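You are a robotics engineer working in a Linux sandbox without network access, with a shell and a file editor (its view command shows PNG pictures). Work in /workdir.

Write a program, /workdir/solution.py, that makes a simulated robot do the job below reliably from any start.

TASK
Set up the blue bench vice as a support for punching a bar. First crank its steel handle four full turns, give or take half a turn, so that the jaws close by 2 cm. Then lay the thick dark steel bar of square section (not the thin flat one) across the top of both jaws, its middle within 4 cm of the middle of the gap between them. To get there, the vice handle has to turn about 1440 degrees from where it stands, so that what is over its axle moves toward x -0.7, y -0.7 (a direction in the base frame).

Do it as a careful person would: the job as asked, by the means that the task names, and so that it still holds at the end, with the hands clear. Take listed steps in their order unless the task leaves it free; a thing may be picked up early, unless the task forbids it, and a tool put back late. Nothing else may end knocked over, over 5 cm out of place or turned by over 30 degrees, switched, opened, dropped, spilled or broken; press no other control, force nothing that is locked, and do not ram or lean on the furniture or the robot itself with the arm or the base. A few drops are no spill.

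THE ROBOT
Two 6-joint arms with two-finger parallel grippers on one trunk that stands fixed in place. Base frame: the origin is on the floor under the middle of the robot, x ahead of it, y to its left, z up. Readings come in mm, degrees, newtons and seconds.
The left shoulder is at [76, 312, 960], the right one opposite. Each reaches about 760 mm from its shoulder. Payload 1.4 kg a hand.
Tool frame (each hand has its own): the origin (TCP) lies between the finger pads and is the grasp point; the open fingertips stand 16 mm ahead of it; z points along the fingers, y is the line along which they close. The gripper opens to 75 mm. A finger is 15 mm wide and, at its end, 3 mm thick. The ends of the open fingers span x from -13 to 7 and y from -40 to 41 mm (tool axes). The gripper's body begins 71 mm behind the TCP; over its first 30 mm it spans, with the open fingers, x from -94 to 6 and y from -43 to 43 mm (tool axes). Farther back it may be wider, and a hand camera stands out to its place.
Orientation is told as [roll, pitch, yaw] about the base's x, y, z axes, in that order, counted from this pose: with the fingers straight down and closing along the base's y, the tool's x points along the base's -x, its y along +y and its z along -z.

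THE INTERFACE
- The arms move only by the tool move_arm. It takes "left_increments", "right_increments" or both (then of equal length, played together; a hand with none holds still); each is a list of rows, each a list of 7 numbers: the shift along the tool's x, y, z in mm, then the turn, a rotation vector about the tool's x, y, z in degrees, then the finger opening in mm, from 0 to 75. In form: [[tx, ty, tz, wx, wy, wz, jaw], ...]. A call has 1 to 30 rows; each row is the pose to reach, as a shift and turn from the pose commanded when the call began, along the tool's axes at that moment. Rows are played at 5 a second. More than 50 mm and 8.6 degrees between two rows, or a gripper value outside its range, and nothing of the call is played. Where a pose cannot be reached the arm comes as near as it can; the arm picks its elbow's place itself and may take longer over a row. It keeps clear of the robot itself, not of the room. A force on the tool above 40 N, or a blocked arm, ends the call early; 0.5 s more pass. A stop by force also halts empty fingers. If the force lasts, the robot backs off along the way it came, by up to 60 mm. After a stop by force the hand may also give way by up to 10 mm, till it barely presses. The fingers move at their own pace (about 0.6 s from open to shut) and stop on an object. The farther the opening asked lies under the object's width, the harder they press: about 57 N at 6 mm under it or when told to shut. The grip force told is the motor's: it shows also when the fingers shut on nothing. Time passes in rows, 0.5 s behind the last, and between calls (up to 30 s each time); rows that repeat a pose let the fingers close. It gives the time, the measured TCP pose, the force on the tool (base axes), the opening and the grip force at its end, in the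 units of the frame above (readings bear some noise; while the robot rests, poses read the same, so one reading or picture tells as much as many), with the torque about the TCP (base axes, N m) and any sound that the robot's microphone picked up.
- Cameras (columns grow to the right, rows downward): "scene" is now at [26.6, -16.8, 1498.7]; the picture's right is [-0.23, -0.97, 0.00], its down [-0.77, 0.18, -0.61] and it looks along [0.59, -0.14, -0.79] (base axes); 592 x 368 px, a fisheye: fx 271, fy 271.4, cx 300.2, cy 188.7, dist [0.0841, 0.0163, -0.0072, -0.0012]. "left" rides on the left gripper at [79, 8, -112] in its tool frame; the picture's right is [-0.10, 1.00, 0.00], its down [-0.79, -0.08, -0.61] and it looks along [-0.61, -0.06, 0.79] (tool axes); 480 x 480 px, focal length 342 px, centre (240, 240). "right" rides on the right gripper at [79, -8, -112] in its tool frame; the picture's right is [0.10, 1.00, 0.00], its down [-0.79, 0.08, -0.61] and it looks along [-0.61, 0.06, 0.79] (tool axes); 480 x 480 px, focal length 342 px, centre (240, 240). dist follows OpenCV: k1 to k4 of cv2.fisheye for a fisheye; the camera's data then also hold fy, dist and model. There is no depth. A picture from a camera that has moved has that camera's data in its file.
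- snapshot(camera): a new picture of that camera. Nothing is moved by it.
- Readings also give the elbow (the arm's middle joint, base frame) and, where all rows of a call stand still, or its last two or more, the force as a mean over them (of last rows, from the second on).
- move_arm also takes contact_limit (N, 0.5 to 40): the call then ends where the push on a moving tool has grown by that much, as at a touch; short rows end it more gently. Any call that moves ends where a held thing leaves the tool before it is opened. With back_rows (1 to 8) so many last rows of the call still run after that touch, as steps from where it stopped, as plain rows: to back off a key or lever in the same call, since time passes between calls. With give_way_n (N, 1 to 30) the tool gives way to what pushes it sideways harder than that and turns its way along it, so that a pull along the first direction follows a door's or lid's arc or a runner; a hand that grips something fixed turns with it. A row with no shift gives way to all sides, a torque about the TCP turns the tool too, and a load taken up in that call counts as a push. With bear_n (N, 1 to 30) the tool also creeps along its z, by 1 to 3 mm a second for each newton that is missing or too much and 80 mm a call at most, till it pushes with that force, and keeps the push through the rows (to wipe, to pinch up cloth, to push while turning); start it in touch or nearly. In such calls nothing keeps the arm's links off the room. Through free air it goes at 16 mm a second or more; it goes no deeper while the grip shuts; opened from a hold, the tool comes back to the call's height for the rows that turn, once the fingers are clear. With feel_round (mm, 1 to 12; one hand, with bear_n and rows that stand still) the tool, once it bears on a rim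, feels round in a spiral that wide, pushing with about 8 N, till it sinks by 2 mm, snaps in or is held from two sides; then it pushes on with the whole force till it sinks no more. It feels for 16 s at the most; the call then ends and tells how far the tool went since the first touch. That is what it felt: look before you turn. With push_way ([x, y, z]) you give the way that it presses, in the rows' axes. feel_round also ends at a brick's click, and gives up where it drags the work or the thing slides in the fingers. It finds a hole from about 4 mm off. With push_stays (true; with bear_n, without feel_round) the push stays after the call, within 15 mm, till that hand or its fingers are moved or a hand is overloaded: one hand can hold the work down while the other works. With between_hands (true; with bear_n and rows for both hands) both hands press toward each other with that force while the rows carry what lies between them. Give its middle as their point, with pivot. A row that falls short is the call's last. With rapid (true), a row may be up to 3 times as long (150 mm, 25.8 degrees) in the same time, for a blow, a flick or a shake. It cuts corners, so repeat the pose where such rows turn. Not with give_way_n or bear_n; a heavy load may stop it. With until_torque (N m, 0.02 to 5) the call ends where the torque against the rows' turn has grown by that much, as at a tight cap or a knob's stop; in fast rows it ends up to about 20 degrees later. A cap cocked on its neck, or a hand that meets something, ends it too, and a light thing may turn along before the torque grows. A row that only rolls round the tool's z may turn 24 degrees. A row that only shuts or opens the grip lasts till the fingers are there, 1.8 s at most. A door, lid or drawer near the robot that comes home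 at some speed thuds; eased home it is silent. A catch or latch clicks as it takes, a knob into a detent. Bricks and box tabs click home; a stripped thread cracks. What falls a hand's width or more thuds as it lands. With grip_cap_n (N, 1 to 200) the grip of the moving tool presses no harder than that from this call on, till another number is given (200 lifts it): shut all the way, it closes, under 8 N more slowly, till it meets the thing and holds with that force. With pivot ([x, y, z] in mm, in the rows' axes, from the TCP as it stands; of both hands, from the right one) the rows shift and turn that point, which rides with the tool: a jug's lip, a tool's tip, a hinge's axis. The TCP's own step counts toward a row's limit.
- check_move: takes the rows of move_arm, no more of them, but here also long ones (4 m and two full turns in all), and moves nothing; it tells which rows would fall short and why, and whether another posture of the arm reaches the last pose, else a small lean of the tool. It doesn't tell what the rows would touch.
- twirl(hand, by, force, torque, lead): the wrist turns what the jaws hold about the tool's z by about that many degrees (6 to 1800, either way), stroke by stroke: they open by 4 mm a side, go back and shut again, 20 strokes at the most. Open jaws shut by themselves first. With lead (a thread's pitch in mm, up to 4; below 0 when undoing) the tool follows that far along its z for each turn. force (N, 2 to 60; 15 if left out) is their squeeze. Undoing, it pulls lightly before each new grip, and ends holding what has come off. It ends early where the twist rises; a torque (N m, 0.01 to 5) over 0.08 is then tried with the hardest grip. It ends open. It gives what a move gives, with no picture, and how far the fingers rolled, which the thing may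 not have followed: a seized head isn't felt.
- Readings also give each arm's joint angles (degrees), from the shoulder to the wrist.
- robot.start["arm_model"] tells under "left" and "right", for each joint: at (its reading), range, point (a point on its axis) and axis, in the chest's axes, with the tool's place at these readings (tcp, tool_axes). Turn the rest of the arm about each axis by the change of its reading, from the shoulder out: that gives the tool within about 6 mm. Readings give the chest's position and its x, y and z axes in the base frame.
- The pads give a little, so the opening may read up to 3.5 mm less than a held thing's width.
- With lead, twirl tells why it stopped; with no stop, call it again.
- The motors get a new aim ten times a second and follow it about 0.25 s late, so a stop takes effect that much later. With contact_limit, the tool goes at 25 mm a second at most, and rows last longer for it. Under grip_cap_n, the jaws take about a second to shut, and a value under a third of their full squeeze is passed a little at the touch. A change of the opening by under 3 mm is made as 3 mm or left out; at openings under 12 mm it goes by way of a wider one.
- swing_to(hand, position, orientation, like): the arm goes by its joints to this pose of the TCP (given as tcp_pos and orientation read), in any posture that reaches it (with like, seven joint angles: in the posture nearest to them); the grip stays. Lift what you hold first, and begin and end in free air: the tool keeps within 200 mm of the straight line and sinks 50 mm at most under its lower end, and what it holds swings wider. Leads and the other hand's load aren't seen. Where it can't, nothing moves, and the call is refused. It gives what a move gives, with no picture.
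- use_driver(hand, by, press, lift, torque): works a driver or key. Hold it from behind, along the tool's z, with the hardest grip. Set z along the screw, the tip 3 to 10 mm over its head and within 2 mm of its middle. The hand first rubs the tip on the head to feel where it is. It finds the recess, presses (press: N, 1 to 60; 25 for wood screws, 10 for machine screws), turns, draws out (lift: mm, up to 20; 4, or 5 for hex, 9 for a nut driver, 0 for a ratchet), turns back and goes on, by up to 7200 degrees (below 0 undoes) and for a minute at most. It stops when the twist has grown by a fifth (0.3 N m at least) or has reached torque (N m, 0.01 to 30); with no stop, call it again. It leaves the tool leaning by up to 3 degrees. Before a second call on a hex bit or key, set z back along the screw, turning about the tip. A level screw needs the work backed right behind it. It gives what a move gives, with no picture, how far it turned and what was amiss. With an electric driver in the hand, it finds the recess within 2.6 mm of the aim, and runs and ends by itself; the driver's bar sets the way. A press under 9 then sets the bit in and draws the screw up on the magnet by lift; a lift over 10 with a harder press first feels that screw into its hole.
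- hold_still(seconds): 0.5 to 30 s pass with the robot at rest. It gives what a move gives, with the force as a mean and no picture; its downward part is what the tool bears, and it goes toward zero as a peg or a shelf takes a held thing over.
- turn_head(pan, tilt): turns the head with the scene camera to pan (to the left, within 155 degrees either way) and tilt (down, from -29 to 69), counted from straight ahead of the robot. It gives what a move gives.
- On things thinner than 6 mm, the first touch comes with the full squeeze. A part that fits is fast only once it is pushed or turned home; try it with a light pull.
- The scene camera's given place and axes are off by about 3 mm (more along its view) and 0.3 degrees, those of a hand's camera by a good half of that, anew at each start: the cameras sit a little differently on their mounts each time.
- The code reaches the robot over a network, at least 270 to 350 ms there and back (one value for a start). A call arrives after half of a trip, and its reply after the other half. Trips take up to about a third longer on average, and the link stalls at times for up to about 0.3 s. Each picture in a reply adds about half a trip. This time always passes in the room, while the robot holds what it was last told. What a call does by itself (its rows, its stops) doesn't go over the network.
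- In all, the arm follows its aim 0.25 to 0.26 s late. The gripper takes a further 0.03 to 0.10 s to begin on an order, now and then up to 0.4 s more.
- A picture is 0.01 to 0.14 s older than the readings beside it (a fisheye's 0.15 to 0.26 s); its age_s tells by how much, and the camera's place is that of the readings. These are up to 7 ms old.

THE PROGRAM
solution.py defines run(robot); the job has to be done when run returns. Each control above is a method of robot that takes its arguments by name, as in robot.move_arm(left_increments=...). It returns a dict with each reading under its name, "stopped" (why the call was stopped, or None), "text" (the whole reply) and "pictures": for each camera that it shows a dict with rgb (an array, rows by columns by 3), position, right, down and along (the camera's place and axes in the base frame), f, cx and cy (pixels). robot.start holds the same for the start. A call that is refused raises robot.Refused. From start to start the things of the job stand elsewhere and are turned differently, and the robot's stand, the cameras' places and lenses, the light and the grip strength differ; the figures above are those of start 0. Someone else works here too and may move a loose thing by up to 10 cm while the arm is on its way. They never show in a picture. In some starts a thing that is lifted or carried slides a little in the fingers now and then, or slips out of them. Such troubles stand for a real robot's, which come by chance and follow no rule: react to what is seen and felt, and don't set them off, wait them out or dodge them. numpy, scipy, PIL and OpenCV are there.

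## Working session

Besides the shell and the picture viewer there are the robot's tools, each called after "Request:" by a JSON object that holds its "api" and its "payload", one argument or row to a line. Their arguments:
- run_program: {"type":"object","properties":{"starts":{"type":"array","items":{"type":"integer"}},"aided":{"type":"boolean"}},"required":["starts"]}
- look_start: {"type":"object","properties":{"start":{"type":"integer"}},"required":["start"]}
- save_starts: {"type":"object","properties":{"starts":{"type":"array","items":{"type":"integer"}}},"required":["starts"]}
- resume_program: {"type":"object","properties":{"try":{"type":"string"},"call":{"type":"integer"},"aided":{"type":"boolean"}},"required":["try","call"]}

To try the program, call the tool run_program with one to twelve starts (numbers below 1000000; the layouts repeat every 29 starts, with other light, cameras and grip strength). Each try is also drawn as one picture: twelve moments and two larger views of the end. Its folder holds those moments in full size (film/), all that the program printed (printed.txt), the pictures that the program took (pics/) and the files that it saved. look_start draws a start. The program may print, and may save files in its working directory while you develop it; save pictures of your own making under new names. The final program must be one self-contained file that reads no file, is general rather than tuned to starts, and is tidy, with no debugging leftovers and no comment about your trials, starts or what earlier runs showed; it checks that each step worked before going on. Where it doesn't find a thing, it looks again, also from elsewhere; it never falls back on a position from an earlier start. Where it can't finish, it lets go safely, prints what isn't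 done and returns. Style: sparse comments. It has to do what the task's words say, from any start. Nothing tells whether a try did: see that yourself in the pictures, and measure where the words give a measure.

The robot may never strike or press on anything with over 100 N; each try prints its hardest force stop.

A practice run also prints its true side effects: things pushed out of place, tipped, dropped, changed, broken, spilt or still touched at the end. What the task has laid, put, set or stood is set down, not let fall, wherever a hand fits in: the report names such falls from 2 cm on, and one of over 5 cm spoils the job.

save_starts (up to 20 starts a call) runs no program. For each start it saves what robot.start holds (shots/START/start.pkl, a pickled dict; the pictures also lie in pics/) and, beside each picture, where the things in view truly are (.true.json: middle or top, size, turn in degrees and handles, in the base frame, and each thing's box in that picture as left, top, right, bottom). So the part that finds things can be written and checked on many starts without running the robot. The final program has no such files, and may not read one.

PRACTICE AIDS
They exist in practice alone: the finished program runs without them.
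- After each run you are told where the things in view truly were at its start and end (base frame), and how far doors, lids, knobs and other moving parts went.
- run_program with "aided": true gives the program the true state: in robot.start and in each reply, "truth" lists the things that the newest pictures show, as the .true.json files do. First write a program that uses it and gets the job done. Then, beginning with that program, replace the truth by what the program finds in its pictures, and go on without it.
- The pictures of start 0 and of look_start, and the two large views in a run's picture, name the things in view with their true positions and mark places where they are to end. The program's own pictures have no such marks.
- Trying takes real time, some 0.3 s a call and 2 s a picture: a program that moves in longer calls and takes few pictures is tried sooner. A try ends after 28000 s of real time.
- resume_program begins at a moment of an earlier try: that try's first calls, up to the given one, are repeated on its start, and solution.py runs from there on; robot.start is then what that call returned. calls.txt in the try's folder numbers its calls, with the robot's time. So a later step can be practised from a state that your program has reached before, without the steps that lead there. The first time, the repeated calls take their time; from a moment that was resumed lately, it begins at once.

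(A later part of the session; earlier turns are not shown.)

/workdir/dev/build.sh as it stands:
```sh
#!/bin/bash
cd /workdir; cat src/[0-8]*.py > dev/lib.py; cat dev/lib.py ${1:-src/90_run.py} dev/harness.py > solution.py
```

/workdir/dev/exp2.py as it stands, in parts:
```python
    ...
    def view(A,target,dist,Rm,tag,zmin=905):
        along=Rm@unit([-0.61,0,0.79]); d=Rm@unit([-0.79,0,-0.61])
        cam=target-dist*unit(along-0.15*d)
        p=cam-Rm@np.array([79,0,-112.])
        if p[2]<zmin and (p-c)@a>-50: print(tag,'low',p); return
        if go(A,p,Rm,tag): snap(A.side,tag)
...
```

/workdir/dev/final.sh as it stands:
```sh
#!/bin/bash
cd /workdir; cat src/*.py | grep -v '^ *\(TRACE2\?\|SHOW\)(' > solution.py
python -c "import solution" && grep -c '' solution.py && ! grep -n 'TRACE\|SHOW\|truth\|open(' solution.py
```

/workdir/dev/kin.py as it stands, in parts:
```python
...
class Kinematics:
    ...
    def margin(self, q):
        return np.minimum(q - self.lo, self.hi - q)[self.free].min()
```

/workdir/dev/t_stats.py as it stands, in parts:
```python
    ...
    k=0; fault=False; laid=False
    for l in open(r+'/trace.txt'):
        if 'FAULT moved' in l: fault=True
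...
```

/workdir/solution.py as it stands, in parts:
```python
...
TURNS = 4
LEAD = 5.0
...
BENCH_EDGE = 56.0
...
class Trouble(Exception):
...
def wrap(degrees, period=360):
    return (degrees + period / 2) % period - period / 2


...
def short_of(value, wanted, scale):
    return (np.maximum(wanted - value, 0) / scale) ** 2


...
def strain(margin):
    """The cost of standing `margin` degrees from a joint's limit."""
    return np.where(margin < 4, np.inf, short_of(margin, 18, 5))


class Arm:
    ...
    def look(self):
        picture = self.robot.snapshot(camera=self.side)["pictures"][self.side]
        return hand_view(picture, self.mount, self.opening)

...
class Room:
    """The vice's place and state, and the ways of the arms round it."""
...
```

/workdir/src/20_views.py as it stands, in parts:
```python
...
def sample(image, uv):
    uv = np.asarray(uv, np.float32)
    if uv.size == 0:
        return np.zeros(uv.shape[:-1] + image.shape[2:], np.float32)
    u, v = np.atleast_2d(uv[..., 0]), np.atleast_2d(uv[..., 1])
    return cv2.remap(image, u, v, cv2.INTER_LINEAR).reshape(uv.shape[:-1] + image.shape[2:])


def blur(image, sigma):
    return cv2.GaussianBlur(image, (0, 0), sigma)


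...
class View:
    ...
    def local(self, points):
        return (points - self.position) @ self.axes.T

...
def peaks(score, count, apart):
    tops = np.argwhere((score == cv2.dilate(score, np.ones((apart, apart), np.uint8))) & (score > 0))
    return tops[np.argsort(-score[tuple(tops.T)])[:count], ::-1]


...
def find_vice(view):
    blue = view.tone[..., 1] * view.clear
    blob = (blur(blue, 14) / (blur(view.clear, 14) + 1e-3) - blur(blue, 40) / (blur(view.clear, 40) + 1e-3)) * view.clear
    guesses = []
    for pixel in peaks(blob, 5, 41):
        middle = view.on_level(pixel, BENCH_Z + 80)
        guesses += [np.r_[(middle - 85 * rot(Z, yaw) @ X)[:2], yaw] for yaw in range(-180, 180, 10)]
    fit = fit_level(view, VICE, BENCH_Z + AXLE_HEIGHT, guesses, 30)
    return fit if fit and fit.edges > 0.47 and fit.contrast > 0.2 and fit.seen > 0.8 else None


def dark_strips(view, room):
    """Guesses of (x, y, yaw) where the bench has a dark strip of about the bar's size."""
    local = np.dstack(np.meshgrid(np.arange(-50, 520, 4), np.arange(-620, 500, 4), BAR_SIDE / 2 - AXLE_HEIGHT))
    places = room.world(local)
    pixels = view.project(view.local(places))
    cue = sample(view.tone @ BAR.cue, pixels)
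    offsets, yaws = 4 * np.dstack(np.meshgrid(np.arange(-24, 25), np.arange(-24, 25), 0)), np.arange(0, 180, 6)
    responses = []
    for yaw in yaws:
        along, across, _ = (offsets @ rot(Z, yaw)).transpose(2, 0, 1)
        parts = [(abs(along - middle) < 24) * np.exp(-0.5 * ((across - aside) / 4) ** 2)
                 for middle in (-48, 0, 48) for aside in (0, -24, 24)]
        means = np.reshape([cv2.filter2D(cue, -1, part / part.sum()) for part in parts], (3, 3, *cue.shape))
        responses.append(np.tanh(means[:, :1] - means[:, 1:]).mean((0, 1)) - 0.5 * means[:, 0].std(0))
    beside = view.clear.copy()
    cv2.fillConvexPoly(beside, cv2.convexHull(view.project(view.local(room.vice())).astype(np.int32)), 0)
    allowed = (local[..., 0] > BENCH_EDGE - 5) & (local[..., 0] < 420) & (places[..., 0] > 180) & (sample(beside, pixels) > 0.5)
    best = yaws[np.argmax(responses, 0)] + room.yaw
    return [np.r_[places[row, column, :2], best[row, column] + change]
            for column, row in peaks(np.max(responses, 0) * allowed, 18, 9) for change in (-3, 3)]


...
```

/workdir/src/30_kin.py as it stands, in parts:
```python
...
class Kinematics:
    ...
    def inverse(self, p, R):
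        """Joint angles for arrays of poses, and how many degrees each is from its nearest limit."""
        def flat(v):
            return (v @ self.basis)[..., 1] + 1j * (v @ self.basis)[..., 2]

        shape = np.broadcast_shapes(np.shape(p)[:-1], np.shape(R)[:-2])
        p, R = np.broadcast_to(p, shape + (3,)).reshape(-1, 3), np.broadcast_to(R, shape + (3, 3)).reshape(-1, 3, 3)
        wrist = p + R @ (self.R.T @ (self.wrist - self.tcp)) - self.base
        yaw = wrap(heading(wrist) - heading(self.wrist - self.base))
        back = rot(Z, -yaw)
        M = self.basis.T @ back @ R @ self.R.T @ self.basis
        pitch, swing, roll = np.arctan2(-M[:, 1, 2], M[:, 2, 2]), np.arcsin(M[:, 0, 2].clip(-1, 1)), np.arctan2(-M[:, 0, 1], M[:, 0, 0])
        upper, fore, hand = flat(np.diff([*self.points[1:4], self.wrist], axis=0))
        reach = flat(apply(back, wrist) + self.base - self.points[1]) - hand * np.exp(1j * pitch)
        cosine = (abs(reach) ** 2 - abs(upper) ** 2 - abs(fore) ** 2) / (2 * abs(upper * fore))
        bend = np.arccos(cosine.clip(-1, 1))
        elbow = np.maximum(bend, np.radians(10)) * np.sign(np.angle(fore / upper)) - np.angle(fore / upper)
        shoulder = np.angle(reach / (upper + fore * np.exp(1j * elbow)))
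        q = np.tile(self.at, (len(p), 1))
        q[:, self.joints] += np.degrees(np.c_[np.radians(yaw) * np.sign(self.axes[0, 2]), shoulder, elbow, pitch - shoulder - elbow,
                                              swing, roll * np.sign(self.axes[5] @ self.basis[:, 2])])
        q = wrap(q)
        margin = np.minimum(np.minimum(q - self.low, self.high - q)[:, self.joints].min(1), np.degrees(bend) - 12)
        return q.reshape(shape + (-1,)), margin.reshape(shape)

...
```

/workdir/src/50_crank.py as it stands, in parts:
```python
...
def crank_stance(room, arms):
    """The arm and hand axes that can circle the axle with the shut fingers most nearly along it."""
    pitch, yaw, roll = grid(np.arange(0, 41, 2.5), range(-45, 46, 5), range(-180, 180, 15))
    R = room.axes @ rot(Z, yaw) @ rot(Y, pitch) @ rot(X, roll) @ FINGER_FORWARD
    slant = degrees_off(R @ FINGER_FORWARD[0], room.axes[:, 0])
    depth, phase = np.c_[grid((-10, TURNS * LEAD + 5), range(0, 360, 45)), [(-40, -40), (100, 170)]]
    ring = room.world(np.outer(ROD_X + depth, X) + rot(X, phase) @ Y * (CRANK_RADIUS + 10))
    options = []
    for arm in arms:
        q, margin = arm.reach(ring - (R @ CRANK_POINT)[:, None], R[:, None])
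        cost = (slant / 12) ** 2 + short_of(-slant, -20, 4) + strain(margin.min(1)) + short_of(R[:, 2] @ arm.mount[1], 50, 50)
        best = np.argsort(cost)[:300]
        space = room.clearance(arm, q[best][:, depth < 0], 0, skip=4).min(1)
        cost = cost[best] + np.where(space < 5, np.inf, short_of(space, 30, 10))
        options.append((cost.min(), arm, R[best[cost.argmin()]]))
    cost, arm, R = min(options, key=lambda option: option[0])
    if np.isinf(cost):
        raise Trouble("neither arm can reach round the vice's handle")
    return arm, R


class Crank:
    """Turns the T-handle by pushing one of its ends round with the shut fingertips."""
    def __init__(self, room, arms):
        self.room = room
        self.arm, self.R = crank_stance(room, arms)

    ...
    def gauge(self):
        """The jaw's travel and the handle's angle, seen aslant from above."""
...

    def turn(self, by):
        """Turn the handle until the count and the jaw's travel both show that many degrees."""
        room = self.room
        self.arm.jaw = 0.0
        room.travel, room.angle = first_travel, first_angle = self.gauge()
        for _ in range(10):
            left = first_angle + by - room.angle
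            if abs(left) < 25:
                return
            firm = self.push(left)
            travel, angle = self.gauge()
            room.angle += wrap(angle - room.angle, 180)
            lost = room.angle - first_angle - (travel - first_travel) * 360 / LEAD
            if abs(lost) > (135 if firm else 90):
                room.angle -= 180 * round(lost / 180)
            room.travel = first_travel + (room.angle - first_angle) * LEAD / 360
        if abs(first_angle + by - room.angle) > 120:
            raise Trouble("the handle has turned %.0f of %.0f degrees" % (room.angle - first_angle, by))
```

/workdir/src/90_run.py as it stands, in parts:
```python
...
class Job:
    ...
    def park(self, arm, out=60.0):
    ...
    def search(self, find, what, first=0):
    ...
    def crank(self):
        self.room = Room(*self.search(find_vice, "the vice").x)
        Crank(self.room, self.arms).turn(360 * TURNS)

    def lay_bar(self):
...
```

Request:
{"api": "run_program", "payload": {
  "starts": [1001,1002,1003,1004,1005,1006,1007,1008,1009,1010,1011,1012],
  "aided": false
}}

```text
start 1001: the program ran to its end; ended at 269 s after 130 calls; force stops 0; side effects: none; picture: runs/017_start1001/film.png
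truly, at the start (base frame, mm): vice handle middle [549.0, 101.0, 810.0], turned to -0.0 degrees (shut 0.0, open 2448.0); square steel bar middle [534.0, -272.0, 771.0], turned -29.0 degrees; vice jaw middle [610.0, 41.0, 825.0], slid to -0.0 (shut 0.0, open 34.0); work gloves middle [375.0, 659.0, 973.0], turned 35.0 degrees; top tool cabinet drawer middle [218.0, 714.0, 872.0], slid to 0.0 (shut 0.0, open 375.0); second tool cabinet drawer middle [218.0, 714.0, 779.0], slid to 0.0 (shut 0.0, open 375.0); ear defenders middle [212.0, 849.0, 1001.0], turned -25.0 degrees; third tool cabinet drawer middle [218.0, 714.0, 685.0], slid to 0.0 (shut 0.0, open 375.0)
truly, at the end (base frame, mm): vice handle middle [564.0, 87.0, 810.0], turned to 1434.2 degrees (shut 0.0, open 2448.0); square steel bar middle [614.0, 33.0, 899.0], turned -46.0 degrees; vice jaw middle [624.0, 26.0, 825.0], slid to 19.9 (shut 0.0, open 34.0); work gloves middle [375.0, 659.0, 973.0], turned 35.0 degrees; top tool cabinet drawer middle [218.0, 714.0, 872.0], slid to 0.0 (shut 0.0, open 375.0); second tool cabinet drawer middle [218.0, 714.0, 779.0], slid to 0.0 (shut 0.0, open 375.0)
truly, parts that move: vice handle turns from 0 (shut) to 2448 (open) degrees: -0 at the start, -0 to 1434.2 on the way, 1434.2 at the end; vice jaw slides from 0 (shut) to 34 (open) mm: -0 at the start, -0 to 19.9 on the way, 19.9 at the end; top tool cabinet drawer slides from 0 (shut) to 375 (open) mm: 0 at the start, 0 to 0 on the way, 0 at the end; second tool cabinet drawer slides from 0 (shut) to 375 (open) mm: 0 at the start, 0 to 0 on the way, 0 at the end; third tool cabinet drawer slides from 0 (shut) to 375 (open) mm: 0 at the start, 0 to 0 on the way, 0 at the end
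Done: the jaws are closed by 4 turns and the bar lies across them.

start 1002: the program ran to its end; ended at 276 s after 127 calls; force stops 0; side effects: none; picture: runs/017_start1002/film.png
truly, at the start (base frame, mm): vice handle middle [585.0, 137.0, 810.0], turned to -0.0 degrees (shut 0.0, open 2448.0); square steel bar middle [588.0, -160.0, 771.0], turned -15.0 degrees; vice jaw middle [646.0, 76.0, 825.0], slid to -0.0 (shut 0.0, open 34.0)
truly, at the end (base frame, mm): vice handle middle [599.0, 123.0, 810.0], turned to 1435.3 degrees (shut 0.0, open 2448.0); square steel bar middle [651.0, 67.0, 899.0], turned -46.0 degrees; vice jaw middle [660.0, 62.0, 825.0], slid to 19.9 (shut 0.0, open 34.0); work gloves middle [410.0, 694.0, 973.0], turned 35.0 degrees; top tool cabinet drawer middle [254.0, 749.0, 872.0], slid to 0.0 (shut 0.0, open 375.0); second tool cabinet drawer middle [254.0, 749.0, 779.0], slid to 0.0 (shut 0.0, open 375.0)
truly, parts that move: vice handle turns from 0 (shut) to 2448 (open) degrees: -0 at the start, -0 to 1435.3 on the way, 1435.3 at the end; vice jaw slides from 0 (shut) to 34 (open) mm: -0 at the start, -0 to 19.9 on the way, 19.9 at the end; top tool cabinet drawer slides from 0 (shut) to 375 (open) mm: 0 at the start, 0 to 0 on the way, 0 at the end; second tool cabinet drawer slides from 0 (shut) to 375 (open) mm: 0 at the start, 0 to 0 on the way, 0 at the end
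Done: the jaws are closed by 4 turns and the bar lies across them.

start 1003: the program ran to its end; ended at 216 s after 106 calls; force stops 0; side effects: none; picture: runs/017_start1003/film.png
truly, at the start (base frame, mm): vice handle middle [549.0, 172.0, 810.0], turned to -0.0 degrees (shut 0.0, open 2448.0); square steel bar middle [572.0, -41.0, 771.0], turned -12.0 degrees; vice jaw middle [610.0, 111.0, 825.0], slid to -0.0 (shut 0.0, open 34.0)
truly, at the end (base frame, mm): vice handle middle [564.0, 158.0, 810.0], turned to 1451.3 degrees (shut 0.0, open 2448.0); square steel bar middle [617.0, 104.0, 899.0], turned -45.0 degrees; vice jaw middle [624.0, 97.0, 825.0], slid to 20.2 (shut 0.0, open 34.0); work gloves middle [375.0, 730.0, 973.0], turned 35.0 degrees; top tool cabinet drawer middle [218.0, 784.0, 872.0], slid to 0.0 (shut 0.0, open 375.0); second tool cabinet drawer middle [218.0, 784.0, 779.0], slid to 0.0 (shut 0.0, open 375.0)
truly, parts that move: vice handle turns from 0 (shut) to 2448 (open) degrees: -0 at the start, -0 to 1451.3 on the way, 1451.3 at the end; vice jaw slides from 0 (shut) to 34 (open) mm: -0 at the start, -0 to 20.2 on the way, 20.2 at the end; top tool cabinet drawer slides from 0 (shut) to 375 (open) mm: 0 at the start, 0 to 0 on the way, 0 at the end; second tool cabinet drawer slides from 0 (shut) to 375 (open) mm: 0 at the start, 0 to 0 on the way, 0 at the end
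Done: the jaws are closed by 4 turns and the bar lies across them.

start 1004: the program ran to its end; ended at 255 s after 127 calls; force stops 0; side effects: none; picture: runs/017_start1004/film.png
truly, at the start (base frame, mm): vice handle middle [514.0, 136.0, 810.0], turned to -0.0 degrees (shut 0.0, open 2448.0); square steel bar middle [513.0, -223.0, 771.0], turned 117.0 degrees; vice jaw middle [575.0, 76.0, 825.0], slid to -0.0 (shut 0.0, open 34.0); work gloves middle [340.0, 694.0, 973.0], turned 35.0 degrees; top tool cabinet drawer middle [183.0, 749.0, 872.0], slid to 0.0 (shut 0.0, open 375.0); second tool cabinet drawer middle [183.0, 749.0, 779.0], slid to 0.0 (shut 0.0, open 375.0); third tool cabinet drawer middle [183.0, 749.0, 685.0], slid to 0.0 (shut 0.0, open 375.0)
truly, at the end (base frame, mm): vice handle middle [528.0, 122.0, 810.0], turned to 1437.9 degrees (shut 0.0, open 2448.0); square steel bar middle [581.0, 70.0, 899.0], turned 135.0 degrees; vice jaw middle [589.0, 62.0, 825.0], slid to 20.0 (shut 0.0, open 34.0); work gloves middle [340.0, 694.0, 973.0], turned 35.0 degrees; top tool cabinet drawer middle [183.0, 749.0, 872.0], slid to 0.0 (shut 0.0, open 375.0); ear defenders middle [177.0, 884.0, 1001.0], turned -25.0 degrees; second tool cabinet drawer middle [183.0, 749.0, 779.0], slid to 0.0 (shut 0.0, open 375.0)
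truly, parts that move: vice handle turns from 0 (shut) to 2448 (open) degrees: -0 at the start, -0 to 1437.9 on the way, 1437.9 at the end; vice jaw slides from 0 (shut) to 34 (open) mm: -0 at the start, -0 to 20 on the way, 20 at the end; top tool cabinet drawer slides from 0 (shut) to 375 (open) mm: 0 at the start, 0 to 0 on the way, 0 at the end; second tool cabinet drawer slides from 0 (shut) to 375 (open) mm: 0 at the start, 0 to 0 on the way, 0 at the end; third tool cabinet drawer slides from 0 (shut) to 375 (open) mm: 0 at the start, 0 to 0 on the way, 0 at the end
Done: the jaws are closed by 4 turns and the bar lies across them.

start 1005: the program ran to its end; ended at 282 s after 133 calls; force stops 0; side effects: none; picture: runs/017_start1005/film.png
truly, at the start (base frame, mm): vice handle middle [585.0, 207.0, 810.0], turned to -0.0 degrees (shut 0.0, open 2448.0); square steel bar middle [663.0, -7.0, 771.0], turned 128.0 degrees; vice jaw middle [646.0, 147.0, 825.0], slid to -0.0 (shut 0.0, open 34.0); work gloves middle [410.0, 765.0, 973.0], turned 35.0 degrees; top tool cabinet drawer middle [254.0, 820.0, 872.0], slid to 0.0 (shut 0.0, open 375.0); second tool cabinet drawer middle [254.0, 820.0, 779.0], slid to 0.0 (shut 0.0, open 375.0); ear defenders middle [247.0, 955.0, 1001.0], turned -25.0 degrees
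truly, at the end (base frame, mm): vice handle middle [599.0, 193.0, 810.0], turned to 1435.7 degrees (shut 0.0, open 2448.0); square steel bar middle [654.0, 142.0, 899.0], turned 134.0 degrees; vice jaw middle [660.0, 133.0, 825.0], slid to 19.9 (shut 0.0, open 34.0); work gloves middle [410.0, 765.0, 973.0], turned 35.0 degrees; top tool cabinet drawer middle [254.0, 820.0, 872.0], slid to 0.0 (shut 0.0, open 375.0)
truly, parts that move: vice handle turns from 0 (shut) to 2448 (open) degrees: -0 at the start, -0 to 1435.7 on the way, 1435.7 at the end; vice jaw slides from 0 (shut) to 34 (open) mm: -0 at the start, -0 to 19.9 on the way, 19.9 at the end; top tool cabinet drawer slides from 0 (shut) to 375 (open) mm: 0 at the start, 0 to 0 on the way, 0 at the end; second tool cabinet drawer slides from 0 (shut) to 375 (open) mm: 0 at the start, 0 to 0 on the way, 0 at the end
Done: the jaws are closed by 4 turns and the bar lies across them.

start 1006: the program ran to its end; ended at 270 s after 131 calls; force stops 0; side effects: none; picture: runs/017_start1006/film.png
truly, at the start (base frame, mm): vice handle middle [585.0, 137.0, 810.0], turned to -0.0 degrees (shut 0.0, open 2448.0); square steel bar middle [545.0, -206.0, 771.0], turned 4.0 degrees; vice jaw middle [646.0, 76.0, 825.0], slid to -0.0 (shut 0.0, open 34.0); work gloves middle [410.0, 694.0, 973.0], turned 35.0 degrees; top tool cabinet drawer middle [254.0, 749.0, 872.0], slid to 0.0 (shut 0.0, open 375.0); second tool cabinet drawer middle [254.0, 749.0, 779.0], slid to 0.0 (shut 0.0, open 375.0); third tool cabinet drawer middle [254.0, 749.0, 685.0], slid to 0.0 (shut 0.0, open 375.0)
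truly, at the end (base frame, mm): vice handle middle [599.0, 123.0, 810.0], turned to 1433.6 degrees (shut 0.0, open 2448.0); square steel bar middle [659.0, 64.0, 899.0], turned -46.0 degrees; vice jaw middle [660.0, 62.0, 825.0], slid to 19.9 (shut 0.0, open 34.0); work gloves middle [410.0, 694.0, 973.0], turned 35.0 degrees; top tool cabinet drawer middle [254.0, 749.0, 872.0], slid to 0.0 (shut 0.0, open 375.0); ear defenders middle [247.0, 884.0, 1001.0], turned -25.0 degrees; second tool cabinet drawer middle [254.0, 749.0, 779.0], slid to 0.0 (shut 0.0, open 375.0)
truly, parts that move: vice handle turns from 0 (shut) to 2448 (open) degrees: -0 at the start, -0 to 1433.6 on the way, 1433.6 at the end; vice jaw slides from 0 (shut) to 34 (open) mm: -0 at the start, -0 to 19.9 on the way, 19.9 at the end; top tool cabinet drawer slides from 0 (shut) to 375 (open) mm: 0 at the start, 0 to 0 on the way, 0 at the end; second tool cabinet drawer slides from 0 (shut) to 375 (open) mm: 0 at the start, 0 to 0 on the way, 0 at the end; third tool cabinet drawer slides from 0 (shut) to 375 (open) mm: 0 at the start, 0 to 0 on the way, 0 at the end
Done: the jaws are closed by 4 turns and the bar lies across them.

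start 1007: the program ran to its end; ended at 260 s after 131 calls; force stops 0; side effects: none; picture: runs/017_start1007/film.png
truly, at the start (base frame, mm): vice handle middle [549.0, 172.0, 810.0], turned to -0.0 degrees (shut 0.0, open 2448.0); square steel bar middle [512.0, -211.0, 771.0], turned 103.0 degrees; vice jaw middle [610.0, 111.0, 825.0], slid to -0.0 (shut 0.0, open 34.0); work gloves middle [375.0, 730.0, 973.0], turned 35.0 degrees; top tool cabinet drawer middle [218.0, 784.0, 872.0], slid to 0.0 (shut 0.0, open 375.0); second tool cabinet drawer middle [218.0, 784.0, 779.0], slid to 0.0 (shut 0.0, open 375.0); ear defenders middle [212.0, 919.0, 1001.0], turned -25.0 degrees
truly, at the end (base frame, mm): vice handle middle [564.0, 158.0, 810.0], turned to 1436.7 degrees (shut 0.0, open 2448.0); square steel bar middle [618.0, 105.0, 899.0], turned 135.0 degrees; vice jaw middle [624.0, 97.0, 825.0], slid to 20.0 (shut 0.0, open 34.0); work gloves middle [375.0, 730.0, 973.0], turned 35.0 degrees; top tool cabinet drawer middle [218.0, 784.0, 872.0], slid to 0.0 (shut 0.0, open 375.0); second tool cabinet drawer middle [218.0, 784.0, 779.0], slid to 0.0 (shut 0.0, open 375.0)
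truly, parts that move: vice handle turns from 0 (shut) to 2448 (open) degrees: -0 at the start, -0 to 1436.7 on the way, 1436.7 at the end; vice jaw slides from 0 (shut) to 34 (open) mm: -0 at the start, -0 to 20 on the way, 20 at the end; top tool cabinet drawer slides from 0 (shut) to 375 (open) mm: 0 at the start, 0 to 0 on the way, 0 at the end; second tool cabinet drawer slides from 0 (shut) to 375 (open) mm: 0 at the start, 0 to 0 on the way, 0 at the end
Done: the jaws are closed by 4 turns and the bar lies across them.

start 1008: the program ran to its end; ended at 274 s after 132 calls; force stops 0; side effects: none; picture: runs/017_start1008/film.png
truly, at the start (base frame, mm): vice handle middle [585.0, 136.0, 810.0], turned to -0.0 degrees (shut 0.0, open 2448.0); square steel bar middle [569.0, -190.0, 771.0], turned -125.0 degrees; vice jaw middle [646.0, 76.0, 825.0], slid to -0.0 (shut 0.0, open 34.0)
truly, at the end (base frame, mm): vice handle middle [599.0, 122.0, 810.0], turned to 1435.0 degrees (shut 0.0, open 2448.0); square steel bar middle [652.0, 67.0, 899.0], turned 134.0 degrees; vice jaw middle [660.0, 62.0, 825.0], slid to 19.9 (shut 0.0, open 34.0); work gloves middle [410.0, 694.0, 973.0], turned 35.0 degrees; top tool cabinet drawer middle [254.0, 749.0, 872.0], slid to 0.0 (shut 0.0, open 375.0); ear defenders middle [247.0, 884.0, 1001.0], turned -25.0 degrees; second tool cabinet drawer middle [254.0, 749.0, 779.0], slid to 0.0 (shut 0.0, open 375.0)
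truly, parts that move: vice handle turns from 0 (shut) to 2448 (open) degrees: -0 at the start, -0 to 1435 on the way, 1435 at the end; vice jaw slides from 0 (shut) to 34 (open) mm: -0 at the start, -0 to 19.9 on the way, 19.9 at the end; top tool cabinet drawer slides from 0 (shut) to 375 (open) mm: 0 at the start, 0 to 0 on the way, 0 at the end; second tool cabinet drawer slides from 0 (shut) to 375 (open) mm: 0 at the start, 0 to 0 on the way, 0 at the end
Done: the jaws are closed by 4 turns and the bar lies across them.

start 1009: the program ran to its end; ended at 290 s after 140 calls; force stops 0; side effects: none; picture: runs/017_start1009/film.png
truly, at the start (base frame, mm): vice handle middle [620.0, 101.0, 810.0], turned to -0.0 degrees (shut 0.0, open 2448.0); square steel bar middle [557.0, -230.0, 771.0], turned 168.0 degrees; vice jaw middle [681.0, 41.0, 825.0], slid to -0.0 (shut 0.0, open 34.0); work gloves middle [446.0, 659.0, 973.0], turned 35.0 degrees; top tool cabinet drawer middle [289.0, 714.0, 872.0], slid to 0.0 (shut 0.0, open 375.0); second tool cabinet drawer middle [289.0, 714.0, 779.0], slid to 0.0 (shut 0.0, open 375.0); third tool cabinet drawer middle [289.0, 714.0, 685.0], slid to 0.0 (shut 0.0, open 375.0)
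truly, at the end (base frame, mm): vice handle middle [634.0, 87.0, 810.0], turned to 1437.7 degrees (shut 0.0, open 2448.0); square steel bar middle [679.0, 36.0, 899.0], turned 140.0 degrees; vice jaw middle [695.0, 26.0, 825.0], slid to 20.0 (shut 0.0, open 34.0); top tool cabinet drawer middle [289.0, 714.0, 872.0], slid to 0.0 (shut 0.0, open 375.0); work gloves middle [446.0, 659.0, 973.0], turned 35.0 degrees; ear defenders middle [283.0, 849.0, 1001.0], turned -25.0 degrees; second tool cabinet drawer middle [289.0, 714.0, 779.0], slid to 0.0 (shut 0.0, open 375.0)
truly, parts that move: vice handle turns from 0 (shut) to 2448 (open) degrees: -0 at the start, -0 to 1437.7 on the way, 1437.7 at the end; vice jaw slides from 0 (shut) to 34 (open) mm: -0 at the start, -0 to 20 on the way, 20 at the end; top tool cabinet drawer slides from 0 (shut) to 375 (open) mm: 0 at the start, 0 to 0 on the way, 0 at the end; second tool cabinet drawer slides from 0 (shut) to 375 (open) mm: 0 at the start, 0 to 0 on the way, 0 at the end; third tool cabinet drawer slides from 0 (shut) to 375 (open) mm: 0 at the start, 0 to 0 on the way, 0 at the end
Done: the jaws are closed by 4 turns and the bar lies across them.

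start 1010: the program ran to its end; ended at 305 s after 145 calls; force stops 0; side effects: none; picture: runs/017_start1010/film.png
truly, at the start (base frame, mm): vice handle middle [585.0, 137.0, 810.0], turned to -0.0 degrees (shut 0.0, open 2448.0); square steel bar middle [596.0, -230.0, 771.0], turned 113.0 degrees; vice jaw middle [646.0, 76.0, 825.0], slid to -0.0 (shut 0.0, open 34.0); work gloves middle [410.0, 694.0, 973.0], turned 35.0 degrees; top tool cabinet drawer middle [254.0, 749.0, 872.0], slid to 0.0 (shut 0.0, open 375.0); second tool cabinet drawer middle [254.0, 749.0, 779.0], slid to 0.0 (shut 0.0, open 375.0); third tool cabinet drawer middle [254.0, 749.0, 685.0], slid to 0.0 (shut 0.0, open 375.0)
truly, at the end (base frame, mm): vice handle middle [599.0, 123.0, 810.0], turned to 1423.1 degrees (shut 0.0, open 2448.0); square steel bar middle [654.0, 67.0, 899.0], turned 135.0 degrees; vice jaw middle [660.0, 62.0, 825.0], slid to 19.8 (shut 0.0, open 34.0); work gloves middle [410.0, 694.0, 973.0], turned 35.0 degrees; top tool cabinet drawer middle [254.0, 749.0, 872.0], slid to 0.0 (shut 0.0, open 375.0); second tool cabinet drawer middle [254.0, 749.0, 779.0], slid to 0.0 (shut 0.0, open 375.0)
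truly, parts that move: vice handle turns from 0 (shut) to 2448 (open) degrees: -0 at the start, -0 to 1423.1 on the way, 1423.1 at the end; vice jaw slides from 0 (shut) to 34 (open) mm: -0 at the start, -0 to 19.8 on the way, 19.8 at the end; top tool cabinet drawer slides from 0 (shut) to 375 (open) mm: 0 at the start, 0 to 0 on the way, 0 at the end; second tool cabinet drawer slides from 0 (shut) to 375 (open) mm: 0 at the start, 0 to 0 on the way, 0 at the end; third tool cabinet drawer slides from 0 (shut) to 375 (open) mm: 0 at the start, 0 to 0 on the way, 0 at the end
Done: the jaws are closed by 4 turns and the bar lies across them.

start 1011: the program ran to its end; ended at 263 s after 126 calls; force stops 0; side effects: none; picture: runs/017_start1011/film.png
truly, at the start (base frame, mm): vice handle middle [550.0, 172.0, 810.0], turned to -0.0 degrees (shut 0.0, open 2448.0); square steel bar middle [486.0, -139.0, 771.0], turned -131.0 degrees; vice jaw middle [610.0, 111.0, 825.0], slid to -0.0 (shut 0.0, open 34.0)
truly, at the end (base frame, mm): vice handle middle [564.0, 158.0, 810.0], turned to 1443.9 degrees (shut 0.0, open 2448.0); square steel bar middle [619.0, 104.0, 899.0], turned -45.0 degrees; vice jaw middle [624.0, 97.0, 825.0], slid to 20.1 (shut 0.0, open 34.0); work gloves middle [375.0, 729.0, 973.0], turned 35.0 degrees; top tool cabinet drawer middle [219.0, 784.0, 872.0], slid to 0.0 (shut 0.0, open 375.0); second tool cabinet drawer middle [219.0, 784.0, 779.0], slid to 0.0 (shut 0.0, open 375.0)
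truly, parts that move: vice handle turns from 0 (shut) to 2448 (open) degrees: -0 at the start, -0 to 1443.9 on the way, 1443.9 at the end; vice jaw slides from 0 (shut) to 34 (open) mm: -0 at the start, -0 to 20.1 on the way, 20.1 at the end; top tool cabinet drawer slides from 0 (shut) to 375 (open) mm: 0 at the start, 0 to 0 on the way, 0 at the end; second tool cabinet drawer slides from 0 (shut) to 375 (open) mm: 0 at the start, 0 to 0 on the way, 0 at the end
Done: the jaws are closed by 4 turns and the bar lies across them.

start 1012: the program ran to its end; ended at 209 s after 104 calls; force stops 0; side effects: none; picture: runs/017_start1012/film.png
truly, at the start (base frame, mm): vice handle middle [479.0, 172.0, 810.0], turned to -0.0 degrees (shut 0.0, open 2448.0); square steel bar middle [415.0, -98.0, 771.0], turned -65.0 degrees; vice jaw middle [540.0, 111.0, 825.0], slid to -0.0 (shut 0.0, open 34.0); work gloves middle [304.0, 729.0, 973.0], turned 35.0 degrees; top tool cabinet drawer middle [148.0, 784.0, 872.0], slid to 0.0 (shut 0.0, open 375.0); second tool cabinet drawer middle [148.0, 784.0, 779.0], slid to 0.0 (shut 0.0, open 375.0); ear defenders middle [141.0, 919.0, 1001.0], turned -25.0 degrees
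truly, at the end (base frame, mm): vice handle middle [493.0, 158.0, 810.0], turned to 1441.6 degrees (shut 0.0, open 2448.0); square steel bar middle [544.0, 105.0, 899.0], turned -45.0 degrees; vice jaw middle [554.0, 97.0, 825.0], slid to 20.0 (shut 0.0, open 34.0); work gloves middle [304.0, 729.0, 973.0], turned 35.0 degrees; top tool cabinet drawer middle [148.0, 784.0, 872.0], slid to 0.0 (shut 0.0, open 375.0); ear defenders middle [141.0, 919.0, 1001.0], turned -25.0 degrees; second tool cabinet drawer middle [148.0, 784.0, 779.0], slid to 0.0 (shut 0.0, open 375.0)
truly, parts that move: vice handle turns from 0 (shut) to 2448 (open) degrees: -0 at the start, -0 to 1441.6 on the way, 1441.6 at the end; vice jaw slides from 0 (shut) to 34 (open) mm: -0 at the start, -0 to 20 on the way, 20 at the end; top tool cabinet drawer slides from 0 (shut) to 375 (open) mm: 0 at the start, 0 to 0 on the way, 0 at the end; second tool cabinet drawer slides from 0 (shut) to 375 (open) mm: 0 at the start, 0 to 0 on the way, 0 at the end
Done: the jaws are closed by 4 turns and the bar lies across them.
```

View /workdir/runs/017_start1009/film.png

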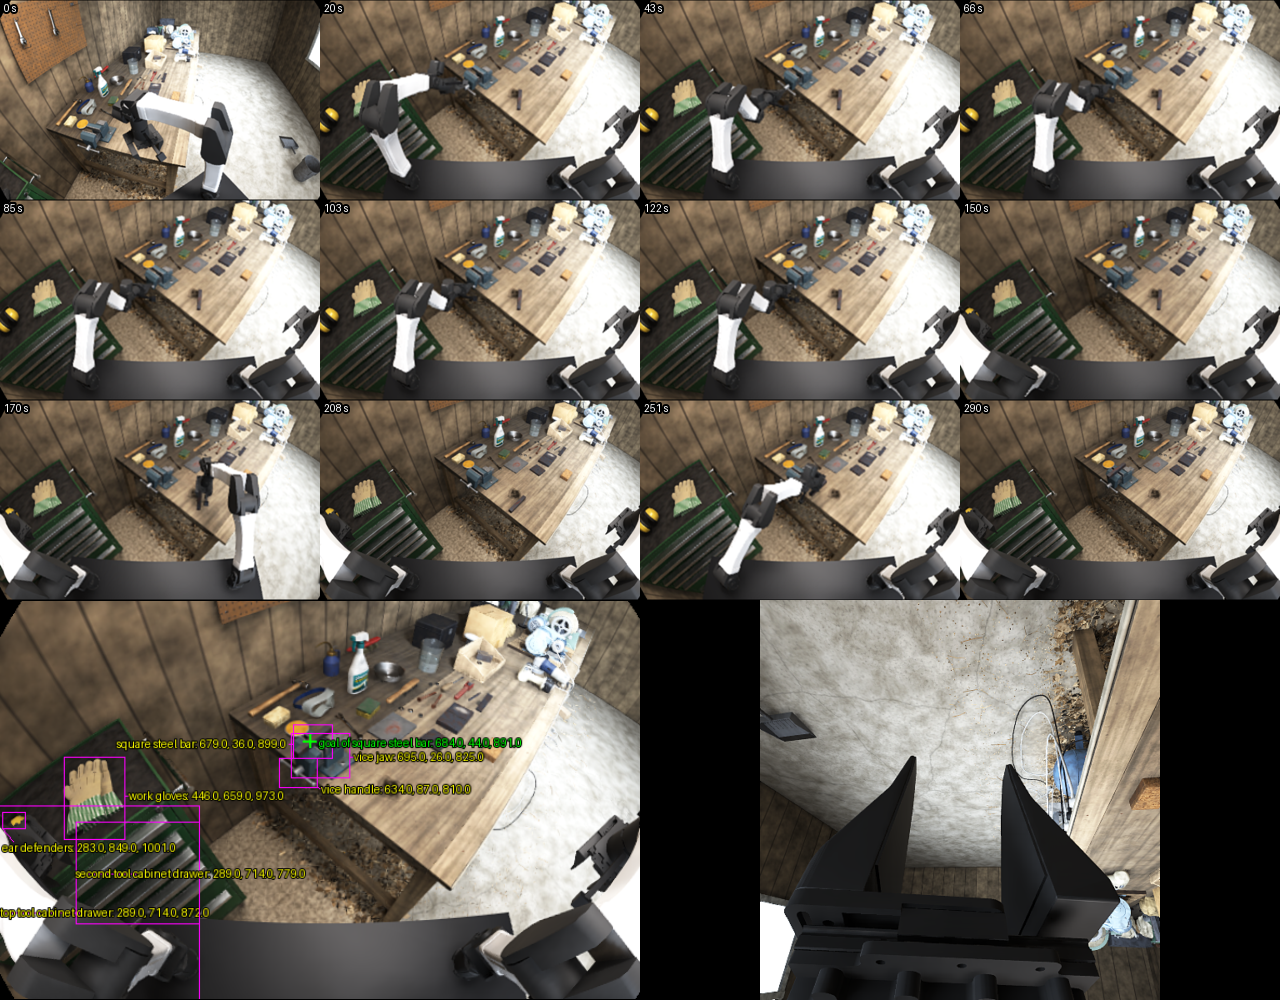

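```bash
cd /workdir && python - <<'E'
import numpy as np
R={1001:((564,87),(624,26),(614,33)),1002:((599,123),(660,62),(651,67)),1003:((564,158),(624,97),(617,104)),1004:((528,122),(589,62),(581,70)),1005:((599,193),(660,133),(654,142)),1006:((599,123),(660,62),(659,64)),1007:((564,158),(624,97),(618,105)),1008:((599,122),(660,62),(652,67)),1009:((634,87),(695,26),(679,36)),1010:((599,123),(660,62),(654,67)),1011:((564,158),(624,97),(619,104)),1012:((493,158),(554,97),(544,105))}
for k,(h,j,b) in R.items():
    h,j,b=map(np.array,(h,j,b)); u=(j-h)/np.linalg.norm(j-h); print(k,'%.0f'%np.linalg.norm(h+74.8*u-b),end=' | ')
E
echo; ls runs/017_start1009 runs/017_start1009/pics | tr '\n' ' '; awk 'length>122 {print FILENAME":"FNR": "length}' src/*.py
```

```text
1001 3 | 1002 3 | 1003 1 | 1004 1 | 1005 2 | 1006 9 | 1007 2 | 1008 3 | 1009 8 | 1010 4 | 1011 3 | 1012 2 | 
runs/017_start1009: calls.txt film film.png pics printed.txt solution.py  runs/017_start1009/pics: 000_left.json 000_left.png 000_right.json 000_right.png 000_scene.json 000_scene.png 005_scene.json 005_scene.png 008_left.json 008_left.png 011_left.json 011_left.png 014_left.json 014_left.png 088_left.json 088_left.png 091_left.json 091_left.png 095_scene.json 095_scene.png 097_right.json 097_right.png 104_right.json 104_right.png 116_right.json 116_right.png 118_right.json 118_right.png 131_scene.json 131_scene.png 133_left.json 133_left.png 136_left.json 136_left.png 140_left.json 140_left.png 150_left.json 150_left.png 155_left.json 155_left.png 170_left.json 170_left.png src/20_views.py:244: 128
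src/30_kin.py:58: 136
src/30_kin.py:66: 132
src/50_crank.py:23: 126
```

```bash
cd /workdir && cp solution.py dev/final_v1.py && python - <<'E'
import glob,re
for r in sorted(glob.glob('runs/01[0-6]*')):
    P=[]
    for l in open(r+'/trace.txt'):
        if 'grip 0.0' in l: break
        m=re.search(r'\[(-?[\d.]+, -?[\d.]+, -?[\d.]+)\], -?[\d.]+, \d+\]$',l.strip())
        if m: P.append([float(x) for x in m[1].split(',')])
    import numpy as np
    if P and np.ptp(P,axis=0).max()>3: print('bar moved before the grip',r,P[0],P[-1])
def sub(p,*pairs):
    s=open(p).read()
    for a,b in pairs:
        assert s.count(a)==1,(p,a,s.count(a)); s=s.replace(a,b)
    open(p,'w').write(s)
sub('src/20_views.py',
 ("""    allowed = (local[..., 0] > BENCH_EDGE - 5) & (local[..., 0] < 420) & (places[..., 0] > 180) & (sample(beside, pixels) > 0.5)
""","""    on_bench = (local[..., 0] > BENCH_EDGE - 5) & (local[..., 0] < 420) & (places[..., 0] > 180)
    allowed = on_bench & (sample(beside, pixels) > 0.5)
"""),
 ("""    blob = (blur(blue, 14) / (blur(view.clear, 14) + 1e-3) - blur(blue, 40) / (blur(view.clear, 40) + 1e-3)) * view.clear
    guesses = []
    for pixel in peaks(blob, 5, 41):""","""    near, wide = (blur(blue, sigma) / (blur(view.clear, sigma) + 1e-3) for sigma in (14, 40))
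    guesses = []
    for pixel in peaks((near - wide) * view.clear, 5, 41):"""))
sub('src/30_kin.py',
 ("""        pitch, swing, roll = np.arctan2(-M[:, 1, 2], M[:, 2, 2]), np.arcsin(M[:, 0, 2].clip(-1, 1)), np.arctan2(-M[:, 0, 1], M[:, 0, 0])
""","""        pitch, swing = np.arctan2(-M[:, 1, 2], M[:, 2, 2]), np.arcsin(M[:, 0, 2].clip(-1, 1))
        roll = np.arctan2(-M[:, 0, 1], M[:, 0, 0]) * np.sign(self.axes[5] @ self.basis[:, 2])
"""),
 ("""        q[:, self.joints] += np.degrees(np.c_[np.radians(yaw) * np.sign(self.axes[0, 2]), shoulder, elbow, pitch - shoulder - elbow,
                                              swing, roll * np.sign(self.axes[5] @ self.basis[:, 2])])
""","""        q[:, self.joints] += np.c_[yaw * np.sign(self.axes[0, 2]),
                                   np.degrees(np.c_[shoulder, elbow, pitch - shoulder - elbow, swing, roll])]
"""))
s=open('src/50_crank.py').read()
old=s[s.index("    def turn(self, by):"):]
sub('src/50_crank.py',
 ("""        cost = (slant / 12) ** 2 + short_of(-slant, -20, 4) + strain(margin.min(1)) + short_of(R[:, 2] @ arm.mount[1], 50, 50)
""","""        camera_low = short_of(R[:, 2] @ arm.mount[1], 50, 50)
        cost = (slant / 12) ** 2 + short_of(-slant, -20, 4) + strain(margin.min(1)) + camera_low
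"""),
 ("        self.room = room\n        self.arm, self.R = crank","        self.room, self.first = room, None\n        self.arm, self.R = crank"),
 (old,'''    def count(self, firm):
        """Set the counted turn right by what the camera shows; gives the turn since the first look."""
        room = self.room
        travel, angle = self.gauge()
        if self.first is None:
            self.first = room.travel, room.angle = travel, angle
        first_travel, first_angle = self.first
        room.angle += wrap(angle - room.angle, 180)
        lost = room.angle - first_angle - (travel - first_travel) * 360 / LEAD
        if abs(lost) > (135 if firm else 90):
            room.angle -= 180 * round(lost / 180)
        room.travel = first_travel + (room.angle - first_angle) * LEAD / 360
        return room.angle - first_angle

    def turn(self, by):
        """Turn the handle until the count and the jaw's travel both show that many degrees."""
        self.arm.jaw = 0.0
        done = self.count(False)
        for _ in range(6):
            if abs(by - done) < 25:
                return
            done = self.count(self.push(by - done))
        if abs(by - done) > 120:
            raise Trouble("the handle has turned %.0f of %.0f degrees" % (done, by))


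'''))
sub('src/90_run.py',
 ("""        self.room = Room(*self.search(find_vice, "the vice").x)
        Crank(self.room, self.arms).turn(360 * TURNS)
""","""        crank = None
        for attempt in range(3):
            try:
                if crank is None or crank.first is None:
                    self.room = Room(*self.search(find_vice, "the vice", attempt).x)
                    crank = Crank(self.room, self.arms)
                return crank.turn(360 * TURNS)
            except Trouble as trouble:
                if attempt == 2:
                    raise
                print("Trying again:", trouble)
                for arm in self.arms:
                    self.park(arm)
"""))
E
cat > dev/faults2.py <<'E'

CNT={'v':0,'b':0,'g':0}
_fv2=find_vice
def find_vice(v):
    r=_fv2(v); CNT['v']+=1; print('vice view',CNT['v'],None if r is None else (r.x.round(),round(r.edges,2)))
    return r if CNT['v']>8 else None
_fb2=find_bar
def find_bar(v,room):
    r=_fb2(v,room); CNT['b']+=1; print('bar view',CNT['b'],None if r is None else r.round())
    return r if CNT['b']>8 else None
_push=Crank.push
def push(self,by):
    CNT['g']+=1
    if CNT['g']==1:
        _push(self,500); raise Trouble('injected')
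    return _push(self,by)
Crank.push=push
_lb=Job.lay_bar
def lay_bar(self):
    try: _lb(self)
    except Trouble as t: print('first pass:',t); _lb(self)
Job.lay_bar=lay_bar
E
bash dev/build.sh; cat dev/faults2.py >> solution.py; python -c "import solution"; rm -f trace.txt
```

```text
(no output)
```

Request:
{"api": "run_program", "payload": {
  "starts": [86,68,85],
  "aided": true
}}

```text
start 86: the program ran to its end; ended at 365 s after 162 calls; force stops 0; side effects: none; picture: runs/018_start86/film.png
truly, at the start (base frame, mm): vice handle middle [479.0, 172.0, 810.0], turned to -0.0 degrees (shut 0.0, open 2448.0); square steel bar middle [489.0, -36.0, 771.0], turned 164.0 degrees; vice jaw middle [539.0, 111.0, 825.0], slid to -0.0 (shut 0.0, open 34.0)
truly, at the end (base frame, mm): vice handle middle [493.0, 158.0, 810.0], turned to 1450.4 degrees (shut 0.0, open 2448.0); square steel bar middle [549.0, 102.0, 899.0], turned 135.0 degrees; vice jaw middle [554.0, 97.0, 825.0], slid to 20.1 (shut 0.0, open 34.0); work gloves middle [304.0, 730.0, 973.0], turned 35.0 degrees; top tool cabinet drawer middle [148.0, 784.0, 872.0], slid to 0.0 (shut 0.0, open 375.0); ear defenders middle [141.0, 919.0, 1001.0], turned -25.0 degrees; second tool cabinet drawer middle [148.0, 784.0, 779.0], slid to 0.0 (shut 0.0, open 375.0)
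truly, parts that move: vice handle turns from 0 (shut) to 2448 (open) degrees: -0 at the start, -0 to 1450.4 on the way, 1450.4 at the end; vice jaw slides from 0 (shut) to 34 (open) mm: -0 at the start, -0 to 20.1 on the way, 20.1 at the end; top tool cabinet drawer slides from 0 (shut) to 375 (open) mm: 0 at the start, 0 to 0 on the way, 0 at the end; second tool cabinet drawer slides from 0 (shut) to 375 (open) mm: 0 at the start, 0 to 0 on the way, 0 at the end
vice view 1 (array([486., 162., -45.]), np.float64(0.6))
vice view 2 (array([487., 162., -45.]), np.float64(0.61))
vice view 3 (array([484., 159., -45.]), np.float64(0.59))
vice view 4 (array([486., 161., -45.]), np.float64(0.59))
vice view 5 None
vice view 6 (array([497., 143., -46.]), np.float64(0.68))
vice view 7 None
vice view 8 None
Trying again: the vice isn't to be seen
vice view 9 (array([487., 162., -45.]), np.float64(0.61))
Trying again: injected
bar view 1 [483. -34. 771. -16.]
bar view 2 [485. -33. 771. -16.]
bar view 3 [482. -36. 771. -16.]
bar view 4 [483. -34. 771. -16.]
bar view 5 None
bar view 6 [492. -57. 771. -17.]
bar view 7 None
bar view 8 [517. -17. 771. -21.]
first pass: the bar isn't to be seen
bar view 9 [483. -34. 771. -16.]
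Done: the jaws are closed by 4 turns and the bar lies across them.

start 68: the program ran to its end; ended at 374 s after 156 calls; force stops 0; side effects: none; picture: runs/018_start68/film.png
truly, at the start (base frame, mm): vice handle middle [510.0, -267.0, 810.0], turned to -0.0 degrees (shut 0.0, open 2448.0); square steel bar middle [297.0, -384.0, 771.0], turned 157.0 degrees; vice jaw middle [510.0, -353.0, 825.0], slid to -0.0 (shut 0.0, open 34.0); top tool cabinet drawer middle [709.0, 400.0, 872.0], slid to 0.0 (shut 0.0, open 375.0)
truly, at the end (base frame, mm): vice handle middle [510.0, -287.0, 810.0], turned to 1433.7 degrees (shut 0.0, open 2448.0); square steel bar middle [512.0, -365.0, 899.0], turned -87.0 degrees; vice jaw middle [510.0, -373.0, 825.0], slid to 19.9 (shut 0.0, open 34.0)
truly, parts that move: vice handle turns from 0 (shut) to 2448 (open) degrees: -0 at the start, -0 to 1433.7 on the way, 1433.7 at the end; vice jaw slides from 0 (shut) to 34 (open) mm: -0 at the start, -0 to 19.9 on the way, 19.9 at the end; top tool cabinet drawer slides from 0 (shut) to 375 (open) mm: 0 at the start, 0 to 0 on the way, 0 at the end
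vice view 1 (array([ 505., -289.,  -90.]), np.float64(0.71))
vice view 2 (array([ 506., -287.,  -90.]), np.float64(0.69))
vice view 3 (array([ 505., -291.,  -90.]), np.float64(0.74))
vice view 4 (array([ 504., -288.,  -90.]), np.float64(0.72))
vice view 5 None
vice view 6 None
vice view 7 (array([ 535., -292.,  -87.]), np.float64(0.5))
vice view 8 None
Trying again: the vice isn't to be seen
vice view 9 (array([ 506., -287.,  -90.]), np.float64(0.69))
Trying again: injected
bar view 1 [ 291. -388.  771.  -23.]
bar view 2 [ 292. -386.  771.  -24.]
bar view 3 [ 291. -391.  771.  -24.]
bar view 4 [ 289. -388.  771.  -24.]
bar view 5 None
bar view 6 [ 721. -394.  771.  -47.]
bar view 7 None
bar view 8 None
first pass: the bar isn't to be seen
bar view 9 [ 290. -388.  771.  -23.]
Done: the jaws are closed by 4 turns and the bar lies across them.

start 85: the program ran to its end; ended at 375 s after 158 calls; force stops 0; side effects: none; picture: runs/018_start85/film.png
truly, at the start (base frame, mm): vice handle middle [317.0, 510.0, 810.0], turned to -0.0 degrees (shut 0.0, open 2448.0); square steel bar middle [490.0, 241.0, 771.0], turned -180.0 degrees; vice jaw middle [403.0, 510.0, 825.0], slid to -0.0 (shut 0.0, open 34.0); open tin of paste wax middle [500.0, 700.0, 769.0], turned 0.0 degrees
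truly, at the end (base frame, mm): vice handle middle [337.0, 510.0, 810.0], turned to 1443.4 degrees (shut 0.0, open 2448.0); square steel bar middle [404.0, 511.0, 899.0], turned 180.0 degrees; vice jaw middle [423.0, 510.0, 825.0], slid to 20.0 (shut 0.0, open 34.0)
truly, parts that move: vice handle turns from 0 (shut) to 2448 (open) degrees: -0 at the start, -0 to 1443.4 on the way, 1443.4 at the end; vice jaw slides from 0 (shut) to 34 (open) mm: -0 at the start, -0 to 20 on the way, 20 at the end
vice view 1 (array([333., 508.,   1.]), np.float64(0.63))
vice view 2 (array([332., 508.,   1.]), np.float64(0.67))
vice view 3 (array([334., 507.,   1.]), np.float64(0.62))
vice view 4 (array([332., 506.,   1.]), np.float64(0.65))
vice view 5 (array([367., 530.,  -5.]), np.float64(0.55))
vice view 6 None
vice view 7 None
vice view 8 None
Trying again: the vice isn't to be seen
vice view 9 (array([332., 507.,   1.]), np.float64(0.68))
Trying again: injected
bar view 1 [489. 239. 771.   1.]
bar view 2 [489. 240. 771.   0.]
bar view 3 [490. 239. 771.   0.]
bar view 4 [489. 239. 771.   0.]
bar view 5 [495. 241. 771.  -4.]
bar view 6 [518. 222. 771. 177.]
bar view 7 None
bar view 8 [ 735. -132.  771.   -0.]
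first pass: the bar isn't to be seen
bar view 9 [489. 239. 771.   1.]
Done: the jaws are closed by 4 turns and the bar lies across them.
```

```bash
cd /workdir && bash dev/final.sh; awk 'length>122' solution.py | wc -l; python - <<'E'
import ast,re
s=open('/workdir/solution.py').read(); t=ast.parse(s)
names=[n.name for n in ast.walk(t) if isinstance(n,(ast.FunctionDef,ast.ClassDef))]+[x.id for n in t.body if isinstance(n,ast.Assign) for y in n.targets for x in ast.walk(y) if isinstance(x,ast.Name)]
print('unused:',[n for n in names if len(re.findall(r'\b'+n+r'\b',s))<2])
E
grep -n '#' solution.py
```

```text
1338
0
unused: ['run']
77:# ---- shapes of the things ----
187:# ---- pictures ----
279:# ---- fitting shapes to pictures ----
464:# ---- arms ----
690:            # Round the working space the hands stay high.
710:        # A carried bar stays over the bench.
794:# ---- the handle ----
939:# ---- the bar ----
1246:# ---- the job ----
```

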